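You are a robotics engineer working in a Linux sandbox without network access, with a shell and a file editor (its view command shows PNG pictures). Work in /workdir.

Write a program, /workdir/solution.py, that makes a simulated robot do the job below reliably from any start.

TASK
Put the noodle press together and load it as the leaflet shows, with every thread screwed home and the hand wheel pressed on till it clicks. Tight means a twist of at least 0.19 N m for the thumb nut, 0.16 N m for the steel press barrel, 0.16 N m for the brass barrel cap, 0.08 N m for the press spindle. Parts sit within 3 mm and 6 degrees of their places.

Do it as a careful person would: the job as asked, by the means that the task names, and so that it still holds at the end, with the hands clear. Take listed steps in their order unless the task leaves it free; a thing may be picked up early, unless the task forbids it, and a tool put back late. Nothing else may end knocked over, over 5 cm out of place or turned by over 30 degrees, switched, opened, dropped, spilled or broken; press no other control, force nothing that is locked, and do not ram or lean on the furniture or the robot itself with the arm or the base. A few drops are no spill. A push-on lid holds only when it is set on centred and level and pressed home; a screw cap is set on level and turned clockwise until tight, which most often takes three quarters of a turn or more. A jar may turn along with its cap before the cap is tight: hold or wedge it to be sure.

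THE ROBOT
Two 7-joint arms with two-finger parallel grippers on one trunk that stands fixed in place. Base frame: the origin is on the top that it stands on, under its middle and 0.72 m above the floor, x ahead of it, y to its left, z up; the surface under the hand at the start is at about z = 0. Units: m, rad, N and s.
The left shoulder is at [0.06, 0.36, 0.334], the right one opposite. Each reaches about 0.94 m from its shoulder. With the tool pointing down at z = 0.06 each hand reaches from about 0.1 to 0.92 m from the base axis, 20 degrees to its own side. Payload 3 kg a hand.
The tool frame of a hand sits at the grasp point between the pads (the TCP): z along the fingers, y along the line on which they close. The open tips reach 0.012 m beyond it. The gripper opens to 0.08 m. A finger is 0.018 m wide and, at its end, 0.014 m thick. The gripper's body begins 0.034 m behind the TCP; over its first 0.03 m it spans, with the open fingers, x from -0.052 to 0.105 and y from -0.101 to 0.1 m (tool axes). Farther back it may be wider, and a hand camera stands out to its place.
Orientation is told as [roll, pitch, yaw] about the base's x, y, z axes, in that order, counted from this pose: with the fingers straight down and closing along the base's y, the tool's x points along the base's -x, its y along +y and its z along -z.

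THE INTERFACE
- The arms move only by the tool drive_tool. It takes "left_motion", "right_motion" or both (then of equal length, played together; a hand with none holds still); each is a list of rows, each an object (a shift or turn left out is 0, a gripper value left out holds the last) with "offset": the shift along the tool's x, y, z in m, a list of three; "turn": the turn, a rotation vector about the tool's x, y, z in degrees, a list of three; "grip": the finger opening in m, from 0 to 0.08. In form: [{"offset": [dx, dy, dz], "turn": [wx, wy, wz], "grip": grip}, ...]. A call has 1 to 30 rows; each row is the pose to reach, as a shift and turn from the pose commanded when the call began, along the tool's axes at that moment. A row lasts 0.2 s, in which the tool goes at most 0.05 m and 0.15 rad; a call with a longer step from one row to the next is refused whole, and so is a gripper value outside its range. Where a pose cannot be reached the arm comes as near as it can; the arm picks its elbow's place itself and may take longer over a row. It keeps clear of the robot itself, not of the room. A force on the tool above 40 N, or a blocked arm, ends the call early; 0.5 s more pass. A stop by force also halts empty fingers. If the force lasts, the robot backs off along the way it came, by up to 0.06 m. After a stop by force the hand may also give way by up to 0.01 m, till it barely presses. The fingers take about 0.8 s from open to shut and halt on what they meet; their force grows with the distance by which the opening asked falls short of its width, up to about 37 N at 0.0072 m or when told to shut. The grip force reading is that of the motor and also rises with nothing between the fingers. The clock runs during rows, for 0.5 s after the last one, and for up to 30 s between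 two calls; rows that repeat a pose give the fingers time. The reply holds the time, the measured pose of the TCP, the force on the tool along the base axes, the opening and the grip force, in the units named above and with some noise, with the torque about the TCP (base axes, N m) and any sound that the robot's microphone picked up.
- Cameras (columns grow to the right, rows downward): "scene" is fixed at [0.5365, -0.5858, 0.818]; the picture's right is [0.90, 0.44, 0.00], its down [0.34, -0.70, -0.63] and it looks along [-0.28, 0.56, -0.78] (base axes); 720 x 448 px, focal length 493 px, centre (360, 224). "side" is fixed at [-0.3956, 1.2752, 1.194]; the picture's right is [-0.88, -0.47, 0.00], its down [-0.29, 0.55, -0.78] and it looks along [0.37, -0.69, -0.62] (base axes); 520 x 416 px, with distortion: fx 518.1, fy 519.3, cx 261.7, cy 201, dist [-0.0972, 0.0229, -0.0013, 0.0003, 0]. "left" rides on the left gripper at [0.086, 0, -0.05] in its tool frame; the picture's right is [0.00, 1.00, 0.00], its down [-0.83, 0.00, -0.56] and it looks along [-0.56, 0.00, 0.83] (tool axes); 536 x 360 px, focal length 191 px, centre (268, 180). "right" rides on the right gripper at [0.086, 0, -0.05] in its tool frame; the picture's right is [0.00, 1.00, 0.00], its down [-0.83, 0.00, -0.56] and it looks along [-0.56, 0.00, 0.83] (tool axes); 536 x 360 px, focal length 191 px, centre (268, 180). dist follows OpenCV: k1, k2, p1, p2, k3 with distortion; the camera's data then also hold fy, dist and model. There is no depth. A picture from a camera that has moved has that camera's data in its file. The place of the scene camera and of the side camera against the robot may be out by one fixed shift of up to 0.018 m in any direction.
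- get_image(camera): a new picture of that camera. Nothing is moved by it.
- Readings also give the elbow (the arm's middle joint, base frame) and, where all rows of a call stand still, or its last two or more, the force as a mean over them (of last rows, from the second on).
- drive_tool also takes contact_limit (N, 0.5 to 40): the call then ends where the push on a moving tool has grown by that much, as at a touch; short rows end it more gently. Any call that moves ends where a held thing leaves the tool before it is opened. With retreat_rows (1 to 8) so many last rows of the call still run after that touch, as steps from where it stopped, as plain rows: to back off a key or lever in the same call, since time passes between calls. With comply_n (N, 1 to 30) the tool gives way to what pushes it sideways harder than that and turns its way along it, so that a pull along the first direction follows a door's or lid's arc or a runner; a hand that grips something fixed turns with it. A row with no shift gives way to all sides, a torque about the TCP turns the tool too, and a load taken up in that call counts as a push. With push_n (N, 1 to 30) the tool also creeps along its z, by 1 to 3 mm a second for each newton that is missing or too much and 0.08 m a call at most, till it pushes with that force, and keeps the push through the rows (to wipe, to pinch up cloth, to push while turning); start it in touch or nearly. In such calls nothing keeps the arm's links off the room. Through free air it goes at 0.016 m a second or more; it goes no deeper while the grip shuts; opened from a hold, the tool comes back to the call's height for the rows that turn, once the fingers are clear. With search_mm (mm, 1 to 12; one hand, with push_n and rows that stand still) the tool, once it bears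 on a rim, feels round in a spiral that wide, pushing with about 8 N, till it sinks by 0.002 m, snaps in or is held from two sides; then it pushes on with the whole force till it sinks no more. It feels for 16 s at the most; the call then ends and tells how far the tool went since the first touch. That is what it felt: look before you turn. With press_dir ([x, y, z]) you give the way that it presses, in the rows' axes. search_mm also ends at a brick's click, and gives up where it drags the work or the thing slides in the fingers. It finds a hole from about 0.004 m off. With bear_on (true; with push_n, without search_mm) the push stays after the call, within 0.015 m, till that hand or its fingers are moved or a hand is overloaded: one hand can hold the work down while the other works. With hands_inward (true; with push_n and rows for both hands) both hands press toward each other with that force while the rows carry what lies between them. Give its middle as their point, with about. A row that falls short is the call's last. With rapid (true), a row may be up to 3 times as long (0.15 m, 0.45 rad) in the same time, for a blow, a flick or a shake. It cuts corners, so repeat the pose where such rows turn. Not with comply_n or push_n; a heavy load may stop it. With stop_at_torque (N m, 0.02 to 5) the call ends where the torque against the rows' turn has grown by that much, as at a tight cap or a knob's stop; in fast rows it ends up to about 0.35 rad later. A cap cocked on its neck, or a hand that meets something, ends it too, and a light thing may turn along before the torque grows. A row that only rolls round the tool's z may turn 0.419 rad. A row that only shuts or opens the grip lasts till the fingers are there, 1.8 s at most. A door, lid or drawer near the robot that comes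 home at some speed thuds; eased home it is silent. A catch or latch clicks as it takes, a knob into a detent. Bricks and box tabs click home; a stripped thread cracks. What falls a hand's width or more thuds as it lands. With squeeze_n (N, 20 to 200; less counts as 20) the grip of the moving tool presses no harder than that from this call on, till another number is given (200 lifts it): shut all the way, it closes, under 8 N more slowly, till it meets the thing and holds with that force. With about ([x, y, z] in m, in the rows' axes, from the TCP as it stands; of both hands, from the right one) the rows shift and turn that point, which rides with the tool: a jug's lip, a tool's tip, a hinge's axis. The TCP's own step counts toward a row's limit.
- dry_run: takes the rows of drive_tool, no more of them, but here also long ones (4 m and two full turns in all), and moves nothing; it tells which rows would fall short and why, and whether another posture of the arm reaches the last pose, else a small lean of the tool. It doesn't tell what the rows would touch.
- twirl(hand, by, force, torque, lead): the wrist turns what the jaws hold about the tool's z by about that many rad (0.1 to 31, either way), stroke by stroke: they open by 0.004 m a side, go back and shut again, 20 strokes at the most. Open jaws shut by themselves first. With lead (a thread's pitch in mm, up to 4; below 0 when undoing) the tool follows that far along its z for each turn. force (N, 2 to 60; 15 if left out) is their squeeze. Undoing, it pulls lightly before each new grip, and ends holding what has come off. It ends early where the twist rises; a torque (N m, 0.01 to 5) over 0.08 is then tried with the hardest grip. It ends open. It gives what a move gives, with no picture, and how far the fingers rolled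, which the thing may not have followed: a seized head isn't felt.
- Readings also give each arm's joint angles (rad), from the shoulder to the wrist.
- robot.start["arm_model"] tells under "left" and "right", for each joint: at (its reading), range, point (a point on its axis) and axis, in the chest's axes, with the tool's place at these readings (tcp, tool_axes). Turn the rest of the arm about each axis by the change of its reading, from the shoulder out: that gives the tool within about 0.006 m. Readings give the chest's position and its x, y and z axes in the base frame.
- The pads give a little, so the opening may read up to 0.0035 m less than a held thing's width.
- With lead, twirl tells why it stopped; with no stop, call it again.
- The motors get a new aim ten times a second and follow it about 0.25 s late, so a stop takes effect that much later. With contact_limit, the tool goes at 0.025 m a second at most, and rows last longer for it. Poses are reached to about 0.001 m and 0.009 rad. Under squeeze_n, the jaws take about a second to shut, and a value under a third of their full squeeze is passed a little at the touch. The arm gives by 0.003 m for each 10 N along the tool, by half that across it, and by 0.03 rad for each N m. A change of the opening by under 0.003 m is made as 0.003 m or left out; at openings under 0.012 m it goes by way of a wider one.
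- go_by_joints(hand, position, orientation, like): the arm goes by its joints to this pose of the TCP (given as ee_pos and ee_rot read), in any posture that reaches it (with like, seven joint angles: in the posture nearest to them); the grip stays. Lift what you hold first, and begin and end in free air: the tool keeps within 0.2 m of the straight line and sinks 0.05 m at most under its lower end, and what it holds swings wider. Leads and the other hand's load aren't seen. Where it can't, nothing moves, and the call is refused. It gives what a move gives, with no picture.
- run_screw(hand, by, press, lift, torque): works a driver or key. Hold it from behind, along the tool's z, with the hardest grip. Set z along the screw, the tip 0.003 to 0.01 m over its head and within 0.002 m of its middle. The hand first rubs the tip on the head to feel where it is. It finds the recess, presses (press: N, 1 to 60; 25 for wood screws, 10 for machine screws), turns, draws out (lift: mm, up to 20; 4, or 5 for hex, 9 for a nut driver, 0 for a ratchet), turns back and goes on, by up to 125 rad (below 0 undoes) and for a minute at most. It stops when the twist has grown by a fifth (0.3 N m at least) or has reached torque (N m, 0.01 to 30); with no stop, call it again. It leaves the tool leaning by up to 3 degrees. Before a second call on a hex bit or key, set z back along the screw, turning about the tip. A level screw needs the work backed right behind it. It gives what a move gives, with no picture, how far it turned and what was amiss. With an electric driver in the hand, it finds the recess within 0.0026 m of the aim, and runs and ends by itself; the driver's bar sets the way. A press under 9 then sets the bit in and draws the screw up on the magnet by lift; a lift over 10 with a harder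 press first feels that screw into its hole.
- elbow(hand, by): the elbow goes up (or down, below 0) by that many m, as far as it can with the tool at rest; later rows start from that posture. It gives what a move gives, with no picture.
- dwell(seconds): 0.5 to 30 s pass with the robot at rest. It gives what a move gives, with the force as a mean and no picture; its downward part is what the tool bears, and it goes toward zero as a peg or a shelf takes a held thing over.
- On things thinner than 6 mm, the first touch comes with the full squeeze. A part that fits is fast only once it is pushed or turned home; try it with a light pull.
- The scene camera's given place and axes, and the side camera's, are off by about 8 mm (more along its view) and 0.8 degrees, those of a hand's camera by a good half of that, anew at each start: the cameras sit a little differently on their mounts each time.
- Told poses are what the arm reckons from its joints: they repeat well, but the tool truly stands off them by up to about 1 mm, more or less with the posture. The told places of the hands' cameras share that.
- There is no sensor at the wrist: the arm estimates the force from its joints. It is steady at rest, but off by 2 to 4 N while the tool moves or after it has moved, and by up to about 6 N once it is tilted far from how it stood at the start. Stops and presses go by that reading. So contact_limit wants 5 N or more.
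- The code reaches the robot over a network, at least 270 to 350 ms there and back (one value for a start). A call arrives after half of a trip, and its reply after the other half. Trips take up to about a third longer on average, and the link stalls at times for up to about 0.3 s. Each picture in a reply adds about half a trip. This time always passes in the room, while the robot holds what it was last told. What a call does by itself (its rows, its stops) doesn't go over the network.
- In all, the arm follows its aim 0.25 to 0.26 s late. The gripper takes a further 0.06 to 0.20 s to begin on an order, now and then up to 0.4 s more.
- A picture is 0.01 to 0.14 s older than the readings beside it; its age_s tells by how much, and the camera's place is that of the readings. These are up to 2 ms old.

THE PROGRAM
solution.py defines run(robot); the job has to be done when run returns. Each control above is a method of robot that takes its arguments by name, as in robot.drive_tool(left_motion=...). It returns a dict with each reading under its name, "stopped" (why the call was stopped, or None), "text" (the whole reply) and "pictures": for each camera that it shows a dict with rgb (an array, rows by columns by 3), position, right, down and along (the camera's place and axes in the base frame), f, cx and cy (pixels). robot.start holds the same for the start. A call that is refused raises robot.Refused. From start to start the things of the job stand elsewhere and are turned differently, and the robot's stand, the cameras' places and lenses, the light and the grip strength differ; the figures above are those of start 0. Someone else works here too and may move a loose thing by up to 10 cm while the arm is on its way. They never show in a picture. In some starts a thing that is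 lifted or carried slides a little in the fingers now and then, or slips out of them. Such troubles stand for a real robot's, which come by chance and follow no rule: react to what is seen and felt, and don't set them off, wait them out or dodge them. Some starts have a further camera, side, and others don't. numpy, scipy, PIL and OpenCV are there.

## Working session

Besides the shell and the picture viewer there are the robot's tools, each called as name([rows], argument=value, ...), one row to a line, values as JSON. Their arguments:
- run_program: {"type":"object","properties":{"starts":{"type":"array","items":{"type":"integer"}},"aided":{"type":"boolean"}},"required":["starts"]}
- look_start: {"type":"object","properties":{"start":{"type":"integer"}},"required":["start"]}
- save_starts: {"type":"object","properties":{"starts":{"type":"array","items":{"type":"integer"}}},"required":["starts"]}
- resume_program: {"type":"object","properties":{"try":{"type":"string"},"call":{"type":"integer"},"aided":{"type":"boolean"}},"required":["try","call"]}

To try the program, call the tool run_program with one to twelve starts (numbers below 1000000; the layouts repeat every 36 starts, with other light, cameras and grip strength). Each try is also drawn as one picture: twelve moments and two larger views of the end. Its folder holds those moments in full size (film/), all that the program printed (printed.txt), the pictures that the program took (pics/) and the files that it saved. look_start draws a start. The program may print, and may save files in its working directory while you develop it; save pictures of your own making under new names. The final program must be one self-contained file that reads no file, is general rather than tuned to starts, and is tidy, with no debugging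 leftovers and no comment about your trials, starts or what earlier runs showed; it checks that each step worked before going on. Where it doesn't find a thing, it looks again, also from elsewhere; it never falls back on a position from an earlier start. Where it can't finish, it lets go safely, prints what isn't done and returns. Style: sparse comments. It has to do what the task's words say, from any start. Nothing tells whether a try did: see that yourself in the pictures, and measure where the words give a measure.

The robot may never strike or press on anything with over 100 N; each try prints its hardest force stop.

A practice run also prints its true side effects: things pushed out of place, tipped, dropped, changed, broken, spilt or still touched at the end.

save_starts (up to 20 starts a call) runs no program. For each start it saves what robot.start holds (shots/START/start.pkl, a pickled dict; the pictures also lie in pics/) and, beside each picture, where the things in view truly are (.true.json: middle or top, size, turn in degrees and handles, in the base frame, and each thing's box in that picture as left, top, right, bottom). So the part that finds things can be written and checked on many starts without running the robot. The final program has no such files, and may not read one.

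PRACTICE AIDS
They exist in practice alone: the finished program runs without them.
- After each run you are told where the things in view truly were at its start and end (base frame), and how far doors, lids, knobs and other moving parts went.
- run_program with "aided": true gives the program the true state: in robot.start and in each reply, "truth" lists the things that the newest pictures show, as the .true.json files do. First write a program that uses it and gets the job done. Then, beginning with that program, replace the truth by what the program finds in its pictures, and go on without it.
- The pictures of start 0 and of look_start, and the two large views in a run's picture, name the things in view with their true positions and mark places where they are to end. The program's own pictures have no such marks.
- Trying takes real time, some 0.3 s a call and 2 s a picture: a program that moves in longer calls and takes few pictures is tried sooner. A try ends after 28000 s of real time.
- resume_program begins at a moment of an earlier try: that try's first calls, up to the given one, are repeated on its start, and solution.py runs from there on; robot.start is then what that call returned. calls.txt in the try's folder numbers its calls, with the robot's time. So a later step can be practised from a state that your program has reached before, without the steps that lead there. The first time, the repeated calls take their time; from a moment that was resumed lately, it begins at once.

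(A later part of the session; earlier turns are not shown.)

View /workdir/tmp/a.png

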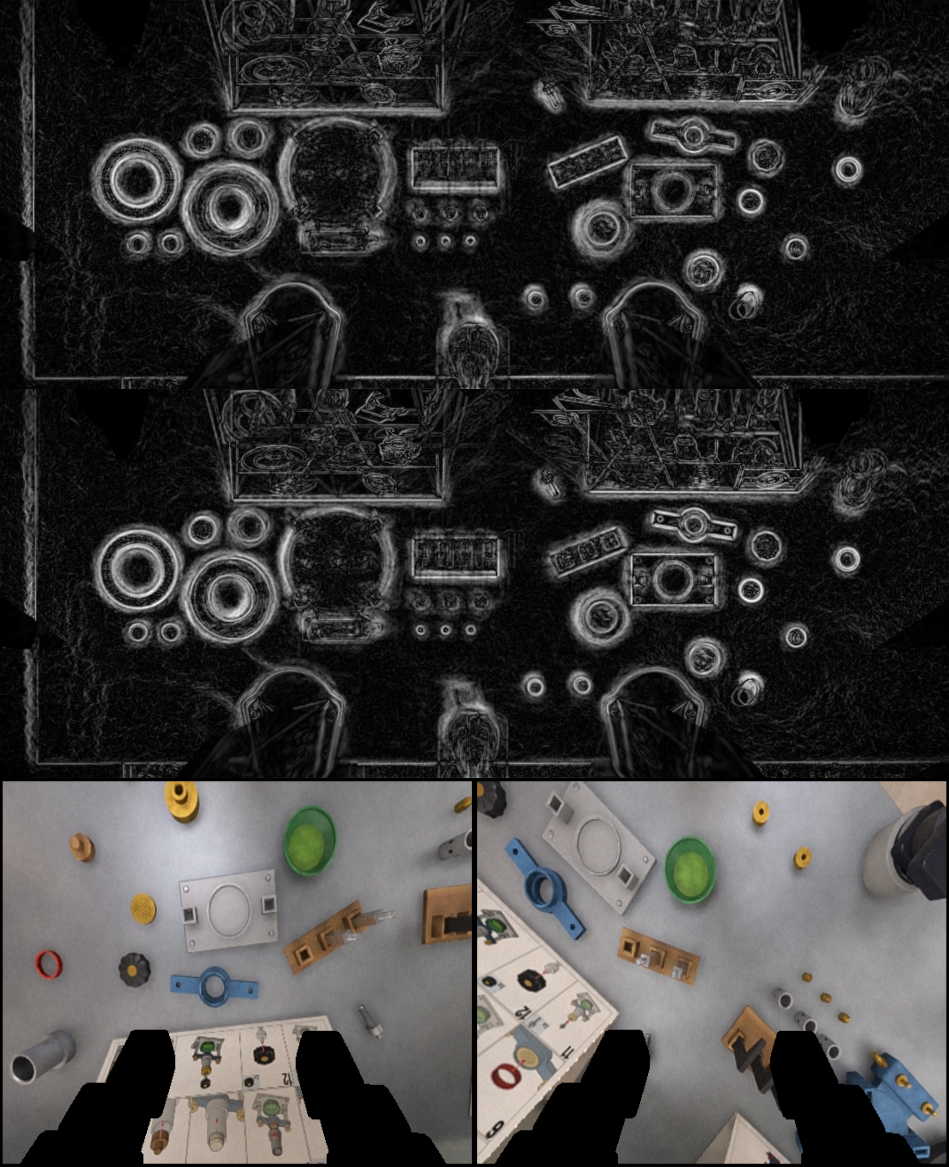

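```bash
cd /workdir && ls -la . dev tmp | head -100 && wc -l dev/*.py
```

```text
.:
total 80
drwxr-xr-x  8 agent agent  4096 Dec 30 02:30 .
drwxr-xr-x 22 root  root   4096 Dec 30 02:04 ..
drwxr-xr-x  2 agent agent  4096 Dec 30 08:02 dev
drwxr-xr-x  2 agent agent  4096 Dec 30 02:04 pics
drwxr-xr-x 28 agent agent  4096 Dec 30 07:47 runs
drwxr-xr-x 38 agent agent  4096 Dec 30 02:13 shots
-rw-r--r--  1 agent agent 43152 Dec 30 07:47 solution.py
drwxr-xr-x  3 agent agent  4096 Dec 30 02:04 start0
drwxr-xr-x  2 agent agent  4096 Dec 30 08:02 tmp

dev:
total 100
drwxr-xr-x 2 agent agent  4096 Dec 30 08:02 .
drwxr-xr-x 8 agent agent  4096 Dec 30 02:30 ..
-rw-r--r-- 1 agent agent  6006 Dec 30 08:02 find.py
-rw-r--r-- 1 agent agent  3371 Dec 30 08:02 kin.py
-rw-r--r-- 1 agent agent 11681 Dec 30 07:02 motion.py
-rw-r--r-- 1 agent agent  1554 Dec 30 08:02 shapes.py
-rw-r--r-- 1 agent agent 15581 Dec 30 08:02 vision.py
-rw-r--r-- 1 agent agent  2939 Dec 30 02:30 x1.py
-rw-r--r-- 1 agent agent  3296 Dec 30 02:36 x2.py
-rw-r--r-- 1 agent agent  8531 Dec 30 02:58 x3.py
-rw-r--r-- 1 agent agent  1014 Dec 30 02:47 x3run.py
-rw-r--r-- 1 agent agent  1584 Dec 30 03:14 x4run.py
-rw-r--r-- 1 agent agent  9630 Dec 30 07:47 x5.py
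-rw-r--r-- 1 agent agent  2608 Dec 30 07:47 x5run.py
-rw-r--r-- 1 agent agent  2247 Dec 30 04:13 x6run.py

tmp:
total 19712
drwxr-xr-x 2 agent agent    4096 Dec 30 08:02 .
drwxr-xr-x 8 agent agent    4096 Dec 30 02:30 ..
-rw-r--r-- 1 agent agent   85907 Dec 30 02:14 T.pkl
-rw-r--r-- 1 agent agent 1224460 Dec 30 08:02 a.png
-rw-r--r-- 1 agent agent  167372 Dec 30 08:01 cal.pkl
-rw-r--r-- 1 agent agent  312405 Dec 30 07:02 dryrows.pkl
-rw-r--r-- 1 agent agent    5067 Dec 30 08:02 dv.py
-rw-r--r-- 1 agent agent  131677 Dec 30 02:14 lay.png
-rw-r--r-- 1 agent agent     947 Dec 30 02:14 lay.py
-rw-r--r-- 1 agent agent 1236622 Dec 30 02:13 leaf0.png
-rw-r--r-- 1 agent agent     403 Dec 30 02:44 lens0.pkl
-rw-r--r-- 1 agent agent 2632006 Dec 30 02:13 m0.png
-rw-r--r-- 1 agent agent 2696777 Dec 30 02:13 m1.png
-rw-r--r-- 1 agent agent    1389 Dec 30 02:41 m1.py
-rw-r--r-- 1 agent agent 2821211 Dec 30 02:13 m2.png
-rw-r--r-- 1 agent agent    2672 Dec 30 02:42 m2.py
-rw-r--r-- 1 agent agent    3243 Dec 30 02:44 m3.py
-rw-r--r-- 1 agent agent    2074 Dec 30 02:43 m4.py
-rw-r--r-- 1 agent agent    2430 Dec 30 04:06 mock.py
-rw-r--r-- 1 agent agent     654 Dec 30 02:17 mont.py
-rw-r--r-- 1 agent agent    1495 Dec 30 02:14 plot.py
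-rw-r--r-- 1 agent agent     305 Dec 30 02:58 q1.py
-rw-r--r-- 1 agent agent    1145 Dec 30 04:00 q2.py
-rw-r--r-- 1 agent agent     940 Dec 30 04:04 q3.py
-rw-r--r-- 1 agent agent     266 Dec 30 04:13 q4.py
-rw-r--r-- 1 agent agent    2317 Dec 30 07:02 r1.py
-rw-r--r-- 1 agent agent     803 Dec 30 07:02 r2.py
-rw-r--r-- 1 agent agent    1419 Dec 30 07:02 r3.py
-rw-r--r-- 1 agent agent     687 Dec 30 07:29 r4.py
-rw-r--r-- 1 agent agent     996 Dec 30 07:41 r5.py
-rw-r--r-- 1 agent agent    2713 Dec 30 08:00 s1.py
-rw-r--r-- 1 agent agent    1586 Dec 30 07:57 s2.py
-rw-r--r-- 1 agent agent     462 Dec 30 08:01 s3.py
-rw-r--r-- 1 agent agent    1271 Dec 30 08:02 s4.py
-rw-r--r-- 1 agent agent 8696007 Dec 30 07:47 shots.pkl
-rw-r--r-- 1 agent agent    3053 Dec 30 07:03 state_cap.pkl
-rw-r--r-- 1 agent agent    3048 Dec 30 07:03 state_dough.pkl
-rw-r--r-- 1 agent agent    3051 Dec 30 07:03 state_piston.pkl
-rw-r--r-- 1 agent agent    3096 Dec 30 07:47 state_relay.pkl
-rw-r--r-- 1 agent agent    3099 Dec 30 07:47 state_spindle.pkl
-rw-r--r-- 1 agent agent    3099 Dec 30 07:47 state_spindle_home.pkl
-rw-r--r-- 1 agent agent    3097 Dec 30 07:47 state_spindle_in.pkl
-rw-r--r-- 1 agent agent    3101 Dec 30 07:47 state_wheel.pkl
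-rw-r--r-- 1 agent agent    3099 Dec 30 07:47 state_wheel_on.pkl
-rw-r--r-- 1 agent agent     580 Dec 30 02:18 t1.py
-rw-r--r-- 1 agent agent     569 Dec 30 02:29 t2.py
-rw-r--r-- 1 agent agent    1251 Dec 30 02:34 t3.py
-rw-r--r-- 1 agent agent     967 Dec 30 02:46 t5.py
-rw-r--r-- 1 agent agent     506 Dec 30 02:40 v.py
  105 dev/find.py
   80 dev/kin.py
  220 dev/motion.py
   20 dev/shapes.py
  303 dev/vision.py
   43 dev/x1.py
   50 dev/x2.py
  120 dev/x3.py
   12 dev/x3run.py
   21 dev/x4run.py
  131 dev/x5.py
   37 dev/x5run.py
   29 dev/x6run.py
 1171 total
```

```bash
cd /workdir && cat dev/kin.py dev/motion.py
```

```text
from itertools import combinations

import cv2
import numpy as np
from scipy.spatial.transform import Rotation

UP = np.array([0.0, 0.0, 1.0])
DOWN = np.diag([-1.0, 1.0, -1.0])
MIRROR = np.diag([1.0, -1.0, 1.0])
UPPER, FORE, CRANK, WRIST, HAND = 0.316, 0.384, 0.0825, 0.088, 0.207
POLE = np.linspace([-0.015, 0.0, 0.06], [-0.17, 0.0, 0.86], 20)
FOOT = np.array([[0, 0, -0.29, 0.078], [0, 0, -0.21, 0.066], [0, 0, -0.14, 0.06], [0, 0, -0.07, 0.06],
                 *([x, y, -0.315, 0.055] for x in (-0.04, -0.1) for y in (-0.042, 0.042))])
PARKED = np.array([-0.85, -0.25, 0, 2.45, 0, 0.94, -0.8])
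RESTS = np.array([[-0.25, 0, 2.36, 0, 1.03], [-0.25, 0, 2.0, 0, 1.39]])


def turn(axis, angle):
    """Rotation matrices about x (0), y (1) or z (2) for an array of angles."""
    angle = np.asarray(angle, float)
    out = np.zeros(angle.shape + (3, 3))
    i, j = (axis + 1) % 3, (axis + 2) % 3
    out[..., axis, axis] = 1
    out[..., i, i] = out[..., j, j] = np.cos(angle)
    out[..., j, i] = np.sin(angle)
    out[..., i, j] = -np.sin(angle)
    return out


class Chain:
    def __init__(self, side, start):
        model = start['arm_model'][side]
        self.flip = MIRROR if side == 'left' else np.eye(3)
        self.shoulder = np.array(start['chest position']) + model['point'][0]
        self.low, self.high = np.array(model['range']).T

    def frames(self, q):
        q = np.atleast_2d(q)
        upper = turn(2, q[:, 0]) @ turn(1, q[:, 1]) @ turn(2, q[:, 2])
        elbow = upper @ [CRANK, 0, UPPER]
        fore = upper @ turn(1, q[:, 3])
        wrist = elbow + fore @ [-CRANK, 0, FORE]
        roll = fore @ turn(2, q[:, 4])
        head = roll @ turn(1, q[:, 5])
        tool = head @ turn(2, q[:, 6])
        tcp = wrist + head @ [-WRIST, 0, HAND]
        return upper, elbow, fore, wrist, roll, head, tool, tcp

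    def solve(self, p, R):
        """All postures within the joint ranges that give this pose, for a sweep of the last joint."""
        p, R = self.flip @ (p - self.shoulder), self.flip @ R @ self.flip
        q7 = np.arange(self.low[6], self.high[6], 0.05)
        head = R @ turn(2, -q7)
        wrist = p - head @ [-WRIST, 0, HAND]
        a, b = np.hypot(UPPER, CRANK), np.hypot(FORE, CRANK)
        bend = ((wrist ** 2).sum(1) - a * a - b * b) / (2 * a * b)
        q4 = np.arctan2(CRANK, UPPER) + np.arctan2(CRANK, FORE) + np.arccos(np.clip(bend, -1, 1))
        v = turn(1, -q4) @ [CRANK, 0, UPPER] + [-CRANK, 0, FORE]
        seen = np.einsum('nji,nj->ni', head, wrist)
        sine = -seen[:, 1] / v[:, 0]
        ok = (abs(bend) < 1) & (abs(sine) < 1)
        head, q4, q7, v, seen, sine = (x[ok] for x in (head, q4, q7, v, seen, sine))
        q5 = np.arcsin(sine)
        q6 = wrap(np.arctan2(v[:, 0] * np.cos(q5), v[:, 2]) - np.arctan2(seen[:, 0], seen[:, 2]) - 1.3) + 1.3
        u = head @ turn(1, -q6) @ turn(2, -q5) @ turn(1, -q4)
        out = []
        for s in (1, -1):
            q1 = np.arctan2(s * u[:, 1, 2], s * u[:, 0, 2])
            q3 = np.arctan2(s * u[:, 2, 1], -s * u[:, 2, 0])
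            out.append(np.stack([q1, s * np.arccos(np.clip(u[:, 2, 2], -1, 1)), q3, q4, q5, q6, q7], 1))
        out = np.concatenate(out)
        return out[((out > self.low) & (out < self.high)).all(1)]


def wrap(angle):
    return (angle + np.pi) % (2 * np.pi) - np.pi


def down(yaw):
    return turn(2, yaw) @ DOWN


def unit(v):
    return np.asarray(v, float) / np.linalg.norm(v)


def lean(direction, angle):
    """The rotation that tips the vertical toward a level direction."""
    return Rotation.from_rotvec(angle * unit(np.cross(UP, direction))).as_matrix()


def angle_between(A, B):
    return np.arccos(np.clip(((A * B).sum((-1, -2)) - 1) / 2, -1, 1))


def prism(points, yaw=0.0):
    """An upright eight-sided block round some points, as planes (normal, distance)."""
    a = yaw + np.arange(8) * np.pi / 4
    normals = np.vstack([np.c_[np.cos(a), np.sin(a), 0 * a], UP])
    return np.c_[normals, (np.asarray(points) @ normals.T).max(0)]


def clearance(blocks, centres, radii):
    """The least gap between convex blocks and each set of balls."""
    gap = np.full(centres.shape[:-2], 1.0)
    for planes in blocks:
        distance = (centres @ planes[:, :3].T - planes[:, 3]).max(-1) - radii
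        gap = np.minimum(gap, distance.min(-1))
    return gap


def ball_gap(centres, radii, others, other_radii):
    apart = np.linalg.norm(centres[..., :, None, :] - others[..., None, :, :], axis=-1)
    return (apart - radii[:, None] - other_radii).min((-1, -2))


def hand_balls(opening):
    """Balls (x, y, z, radius) that cover the hand, in the tool's axes."""
    balls = [(x, y, -0.048, 0.014) for x in (-0.008, 0.008) for y in np.linspace(-0.088, 0.088, 11)]
    balls += [(0, y, -0.072, 0.032) for y in np.linspace(-0.072, 0.072, 7)]
    balls += [(0, y, -0.125, 0.045) for y in (-0.045, 0, 0.045)] + [(0, 0, -0.17, 0.05)]
    balls += [(0.088, 0, -0.054, 0.024), (0.06, 0, -0.07, 0.016)]
    for s in (-1, 1):
        balls += [(x, s * (opening / 2 + y), z, r) for x in (-0.004, 0.004)
                  for y, z, r in ((0.007, 0.005, 0.007), (0.008, -0.005, 0.008), (0.014, -0.022, 0.012))]
    return np.array(balls)


def hand_gap(p, R, blocks, balls):
    return clearance(blocks, p[..., None, :] + balls[:, :3] @ R.swapaxes(-1, -2), balls[:, 3])


def straight(p0, R0, p1, R1, speed=0.22):
    """The poses, one to a row, along a straight line."""
    twist = Rotation.from_matrix(R0.T @ R1).as_rotvec()
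    count = int(max(np.linalg.norm(p1 - p0) / (0.2 * speed), np.linalg.norm(twist) / 0.13)) + 1
    return [(p0 + (p1 - p0) * f, R0 @ Rotation.from_rotvec(twist * f).as_matrix()) for f in np.arange(1, count + 1) / count]


class Arm(Chain):
    def __init__(self, bot, side):
        super().__init__(side, bot.robot.start)
        self.bot, self.side = bot, side
        self.outward = 1 if side == 'left' else -1
        self.load = np.zeros((0, 4))

    def reading(self, name):
        return np.array(self.bot.last[f'{self.side}_{name}'])

    p = property(lambda self: self.reading('ee_pos'))
    R = property(lambda self: Rotation.from_euler('xyz', self.reading('ee_rot')).as_matrix() @ DOWN)
    q = property(lambda self: self.reading('joint angles'))
    force = property(lambda self: self.reading('wrist_force'))
    opening = property(lambda self: float(self.reading('opening')))
    twin = property(lambda self: next(arm for arm in self.bot.arms if arm is not self))

    def poses(self, Q):
        tool, tcp = self.frames(Q)[6:]
        return tcp @ self.flip + self.shoulder, self.flip @ tool @ self.flip

    def balls(self, Q):
        """Balls that cover the arm: 12 for its foot and upper arm, 5 for its forearm, 4 for its wrist, 6 for its hand."""
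        Q = np.atleast_2d(Q)
        upper, elbow, fore, wrist, roll, head, tool, tcp = self.frames(Q)
        across, bend = 0.07 * turn(2, Q[:, 0])[:, :, 1], elbow - CRANK * fore[:, :, 0]
        crown = wrist - WRIST * head[:, :, 0]
        parts = [(0 * elbow + foot[:3], foot[3]) for foot in FOOT]
        parts += [(across, 0.06), (-across, 0.06), (0.11 * upper[:, :, 2], 0.06), (0.22 * upper[:, :, 2], 0.06)]
        parts += [(elbow, 0.1)] + [(bend + (wrist - bend) * f, 0.062) for f in (0.25, 0.45, 0.65, 0.85)]
        parts += [(wrist, 0.058), (wrist - 0.07 * self.outward * roll[:, :, 1], 0.055),
                  (crown - 0.035 * head[:, :, 2], 0.05), (crown + 0.03 * head[:, :, 2], 0.05)]
        parts += [(tcp + tool @ np.array(at), r) for at, r in (
            ((0, -0.07, -0.07), 0.036), ((0, 0, -0.09), 0.045), ((0, 0.07, -0.07), 0.036),
            ((0.088, 0, -0.054), 0.024), ((0, -0.04, -0.005), 0.018), ((0, 0.04, -0.005), 0.018))]
        centres, radii = zip(*parts)
        return np.stack(centres, 1) @ self.flip + self.shoulder, np.array(radii)

    def gaps(self, Q, blocks, twin_q):
        """The least gap to the robot's own body, and that of the arm's links to the room."""
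        centres, radii = self.balls(Q)
        own = ball_gap(centres[:, 17:], radii[17:], centres[:, :12], radii[:12])
        others, other_radii = self.twin.balls(twin_q)
        others, other_radii = np.vstack([others[0], POLE]), np.r_[other_radii + 0.028, np.full(len(POLE), 0.04)]
        own = np.minimum(own, ball_gap(centres[:, 10:], radii[10:], others, other_radii))
        return own, clearance(blocks, centres[:, 13:21], radii[13:21])

    def strain(self, Q, blocks):
        """A cost for each posture: low in the middle of the joints' ranges and away from everything."""
        margin = np.minimum(Q - self.low, self.high - Q)
        own, room = self.gaps(Q, blocks, PARKED)
        cost = 2 * (np.clip(1 - margin / [0.3, 0.3, 0.3, 0.2, 0.3, 0.3, 0.5], 0, 1) ** 2).sum(1)
        cost += abs(Q[:, 2]) + 0.6 * abs(Q[:, 4]) + 0.5 * np.clip(abs(Q[:, 0]) - 1.8, 0, 9) + 3 * np.clip(0.9 - Q[:, 3], 0, 9)
        cost += 4 * np.clip(1 - own / 0.05, 0, 9) ** 2 + 4 * np.clip(1 - room / 0.04, 0, 9) ** 2
        return np.where((own > 0.005) & (room > 0.005) & (margin.min(1) > 0.02), cost, np.inf)

    def posture(self, poses, blocks):
        """The best posture for the first pose from which the following ones are reached smoothly, and its cost."""
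        later = None
        for p, R in reversed(poses):
            Q = self.solve(p, R)
            Q = Q[(abs(Q[:, 2]) < 1.3) & (abs(Q[:, 4]) < 1.45)]
            cost = self.strain(Q, blocks) if len(Q) else np.zeros(0)
            if later is not None and len(Q):
                step = np.linalg.norm(Q[:, None] - later[0], axis=-1)
                cost = (np.maximum(cost[:, None], later[1]) + np.where(step > 1.2, np.inf, 0.5 * step)).min(1)
            later = Q[cost < np.inf], cost[cost < np.inf]
            if not len(later[0]):
                return None, np.inf
        return later[0][later[1].argmin()], later[1].min()

    def rows(self, poses):
        p0, R0, twist, rows = self.p, self.R, np.zeros(3), []
        for p, R in poses:
            short = Rotation.from_matrix(R0.T @ R).as_rotvec()
            long = short * (1 - 2 * np.pi / max(np.linalg.norm(short), 1e-9))
            twist = min(short, long, key=lambda way: np.linalg.norm(way - twist))
            rows.append({'offset': list(R0.T @ (p - p0)), 'turn': list(np.degrees(twist))})
        return rows

    def reaches(self, poses):
        picked = [poses[i] for i in np.unique(np.linspace(0, len(poses) - 1, 30).round().astype(int))]
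        try:
            return 'every row is in reach' in self.bot.ask('dry_run', **{self.side + '_motion': self.rows(picked)})
        except self.bot.robot.Refused:
            return False

    def play(self, rows, **options):
        return self.bot.call('drive_tool', **{self.side + '_motion': rows}, **options)['stopped']

    def drive(self, poses, grip=None, **options):
        """Plays poses as rows; tells whether the tool got to the last."""
        while poses:
            rows, (p, R), poses = self.rows(poses[:20]), poses[:20][-1], poses[20:]
            if grip is not None:
                rows = [dict(row, grip=float(grip)) for row in rows]
            if self.play(rows, **options) or np.linalg.norm(self.p - p) > 0.005 or angle_between(self.R, R) > 0.02 + 0.03 * (not poses):
                return False
        return True

    def line(self, p=None, R=None, speed=0.22, rest=0, **options):
        poses = straight(self.p, self.R, self.p if p is None else p, self.R if R is None else R, speed)
        return self.drive(poses + poses[-1:] * rest, **options)

    def grip(self, opening, **options):
        self.play([{'grip': float(np.clip(opening, 0, 0.08))}], **options)

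    def swing(self, q0, q1, start):
        """The tool's poses, one to a row, while the joints go evenly from q0 to q1."""
        p, R = self.poses(np.linspace(q0, q1, 200))
        fade = np.linspace(1, 0, 200)[:, None]
        p = p + (start[0] - p[0]) * fade
        R = Rotation.from_rotvec(Rotation.from_matrix(start[1] @ R[0].T).as_rotvec() * fade).as_matrix() @ R
        way = np.cumsum(np.maximum(np.linalg.norm(np.diff(p, axis=0), axis=1) / 0.04, angle_between(R[1:], R[:-1]) / 0.11))
        picked = np.searchsorted(way, np.linspace(0, way[-1], int(way[-1]) + 2)[1:] - 1e-9) + 1
        return [(p[i], R[i]) for i in picked]

    def sweep_gap(self, q0, q1, blocks):
        Q = np.linspace(q0, q1, int(abs(q1 - q0).max() / 0.05) + 4)
        own, room = self.gaps(Q, blocks, self.twin.q)
        hand = hand_gap(*self.poses(Q), blocks, np.vstack([hand_balls(self.opening), self.load]))
        return min(hand.min(), room.min(), own.min() + 0.005)

    def lifted(self, q, heights):
        """The postures that follow from q as the tool rises; None where it cannot."""
        p, R = (x[0] for x in self.poses(q))
        out = [q]
        for height in heights[1:]:
            Q = self.solve(p + height * UP, R) if q is not None else ()
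            Q = Q[abs(Q - q).max(1) < 0.8] if len(Q) else Q
            cost = np.linalg.norm(Q - q, axis=1) + 0.3 * self.strain(Q, []) if len(Q) else np.array([np.inf])
            q = Q[cost.argmin()] if cost.min() < np.inf else None
            out.append(q)
        return out

    def routes(self, goal, blocks):
        """Ways to a posture, each as legs of poses: rise, swing (by way of a rest posture if need be), sink."""
        heights = (0, 0.025, 0.05, 0.08, 0.11, 0.15, 0.2, 0.25)
        starts, ends = ([(h, q) for h, q in zip(heights, self.lifted(x, heights)) if q is not None] for x in (self.q, goal))
        pairs = sorted(((a, b) for a in starts for b in ends), key=lambda pair: pair[0][0] ** 1.3 + pair[1][0] ** 1.3)
        ways = [next(((a, [], b) for a, b in pairs if self.sweep_gap(a[1], b[1], blocks) > 0.02), None)]
        for k in range(len(RESTS) + 1):
            if ways[-1]:
                (rise, q), vias, (sink, end) = ways[-1]
                legs = [straight(self.p, self.R, self.p + rise * UP, self.R)] if rise else []
                for stop in vias + [end]:
                    legs.append(self.swing(q, stop, legs[-1][-1] if legs else (self.p, self.R)))
                    q = stop
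                yield legs + [straight(*legs[-1][-1], legs[-1][-1][0] - sink * UP, legs[-1][-1][1])] * bool(sink)
            if k < len(RESTS):
                vias = [np.r_[np.clip(x[0], -1.0, 1.0), RESTS[k], x[6]] for x in (self.q, goal)]
                a = next((a for a in starts if self.sweep_gap(a[1], vias[0], blocks) > 0.012), None)
                b = next((b for b in ends if self.sweep_gap(vias[1], b[1], blocks) > 0.012), None)
                ways.append(a and b and self.sweep_gap(*vias, blocks) > 0.012 and (a, vias, b))

    def travel(self, goal, blocks, then=(), grip=None):
        """Goes to a posture's pose, if the poses that are to follow are in reach as well."""
        for legs in self.routes(goal, blocks):
            if self.reaches(sum(legs, []) + list(then)):
                return all(self.drive(leg, grip=grip if leg is legs[-1] else None) for leg in legs)
        return False
```

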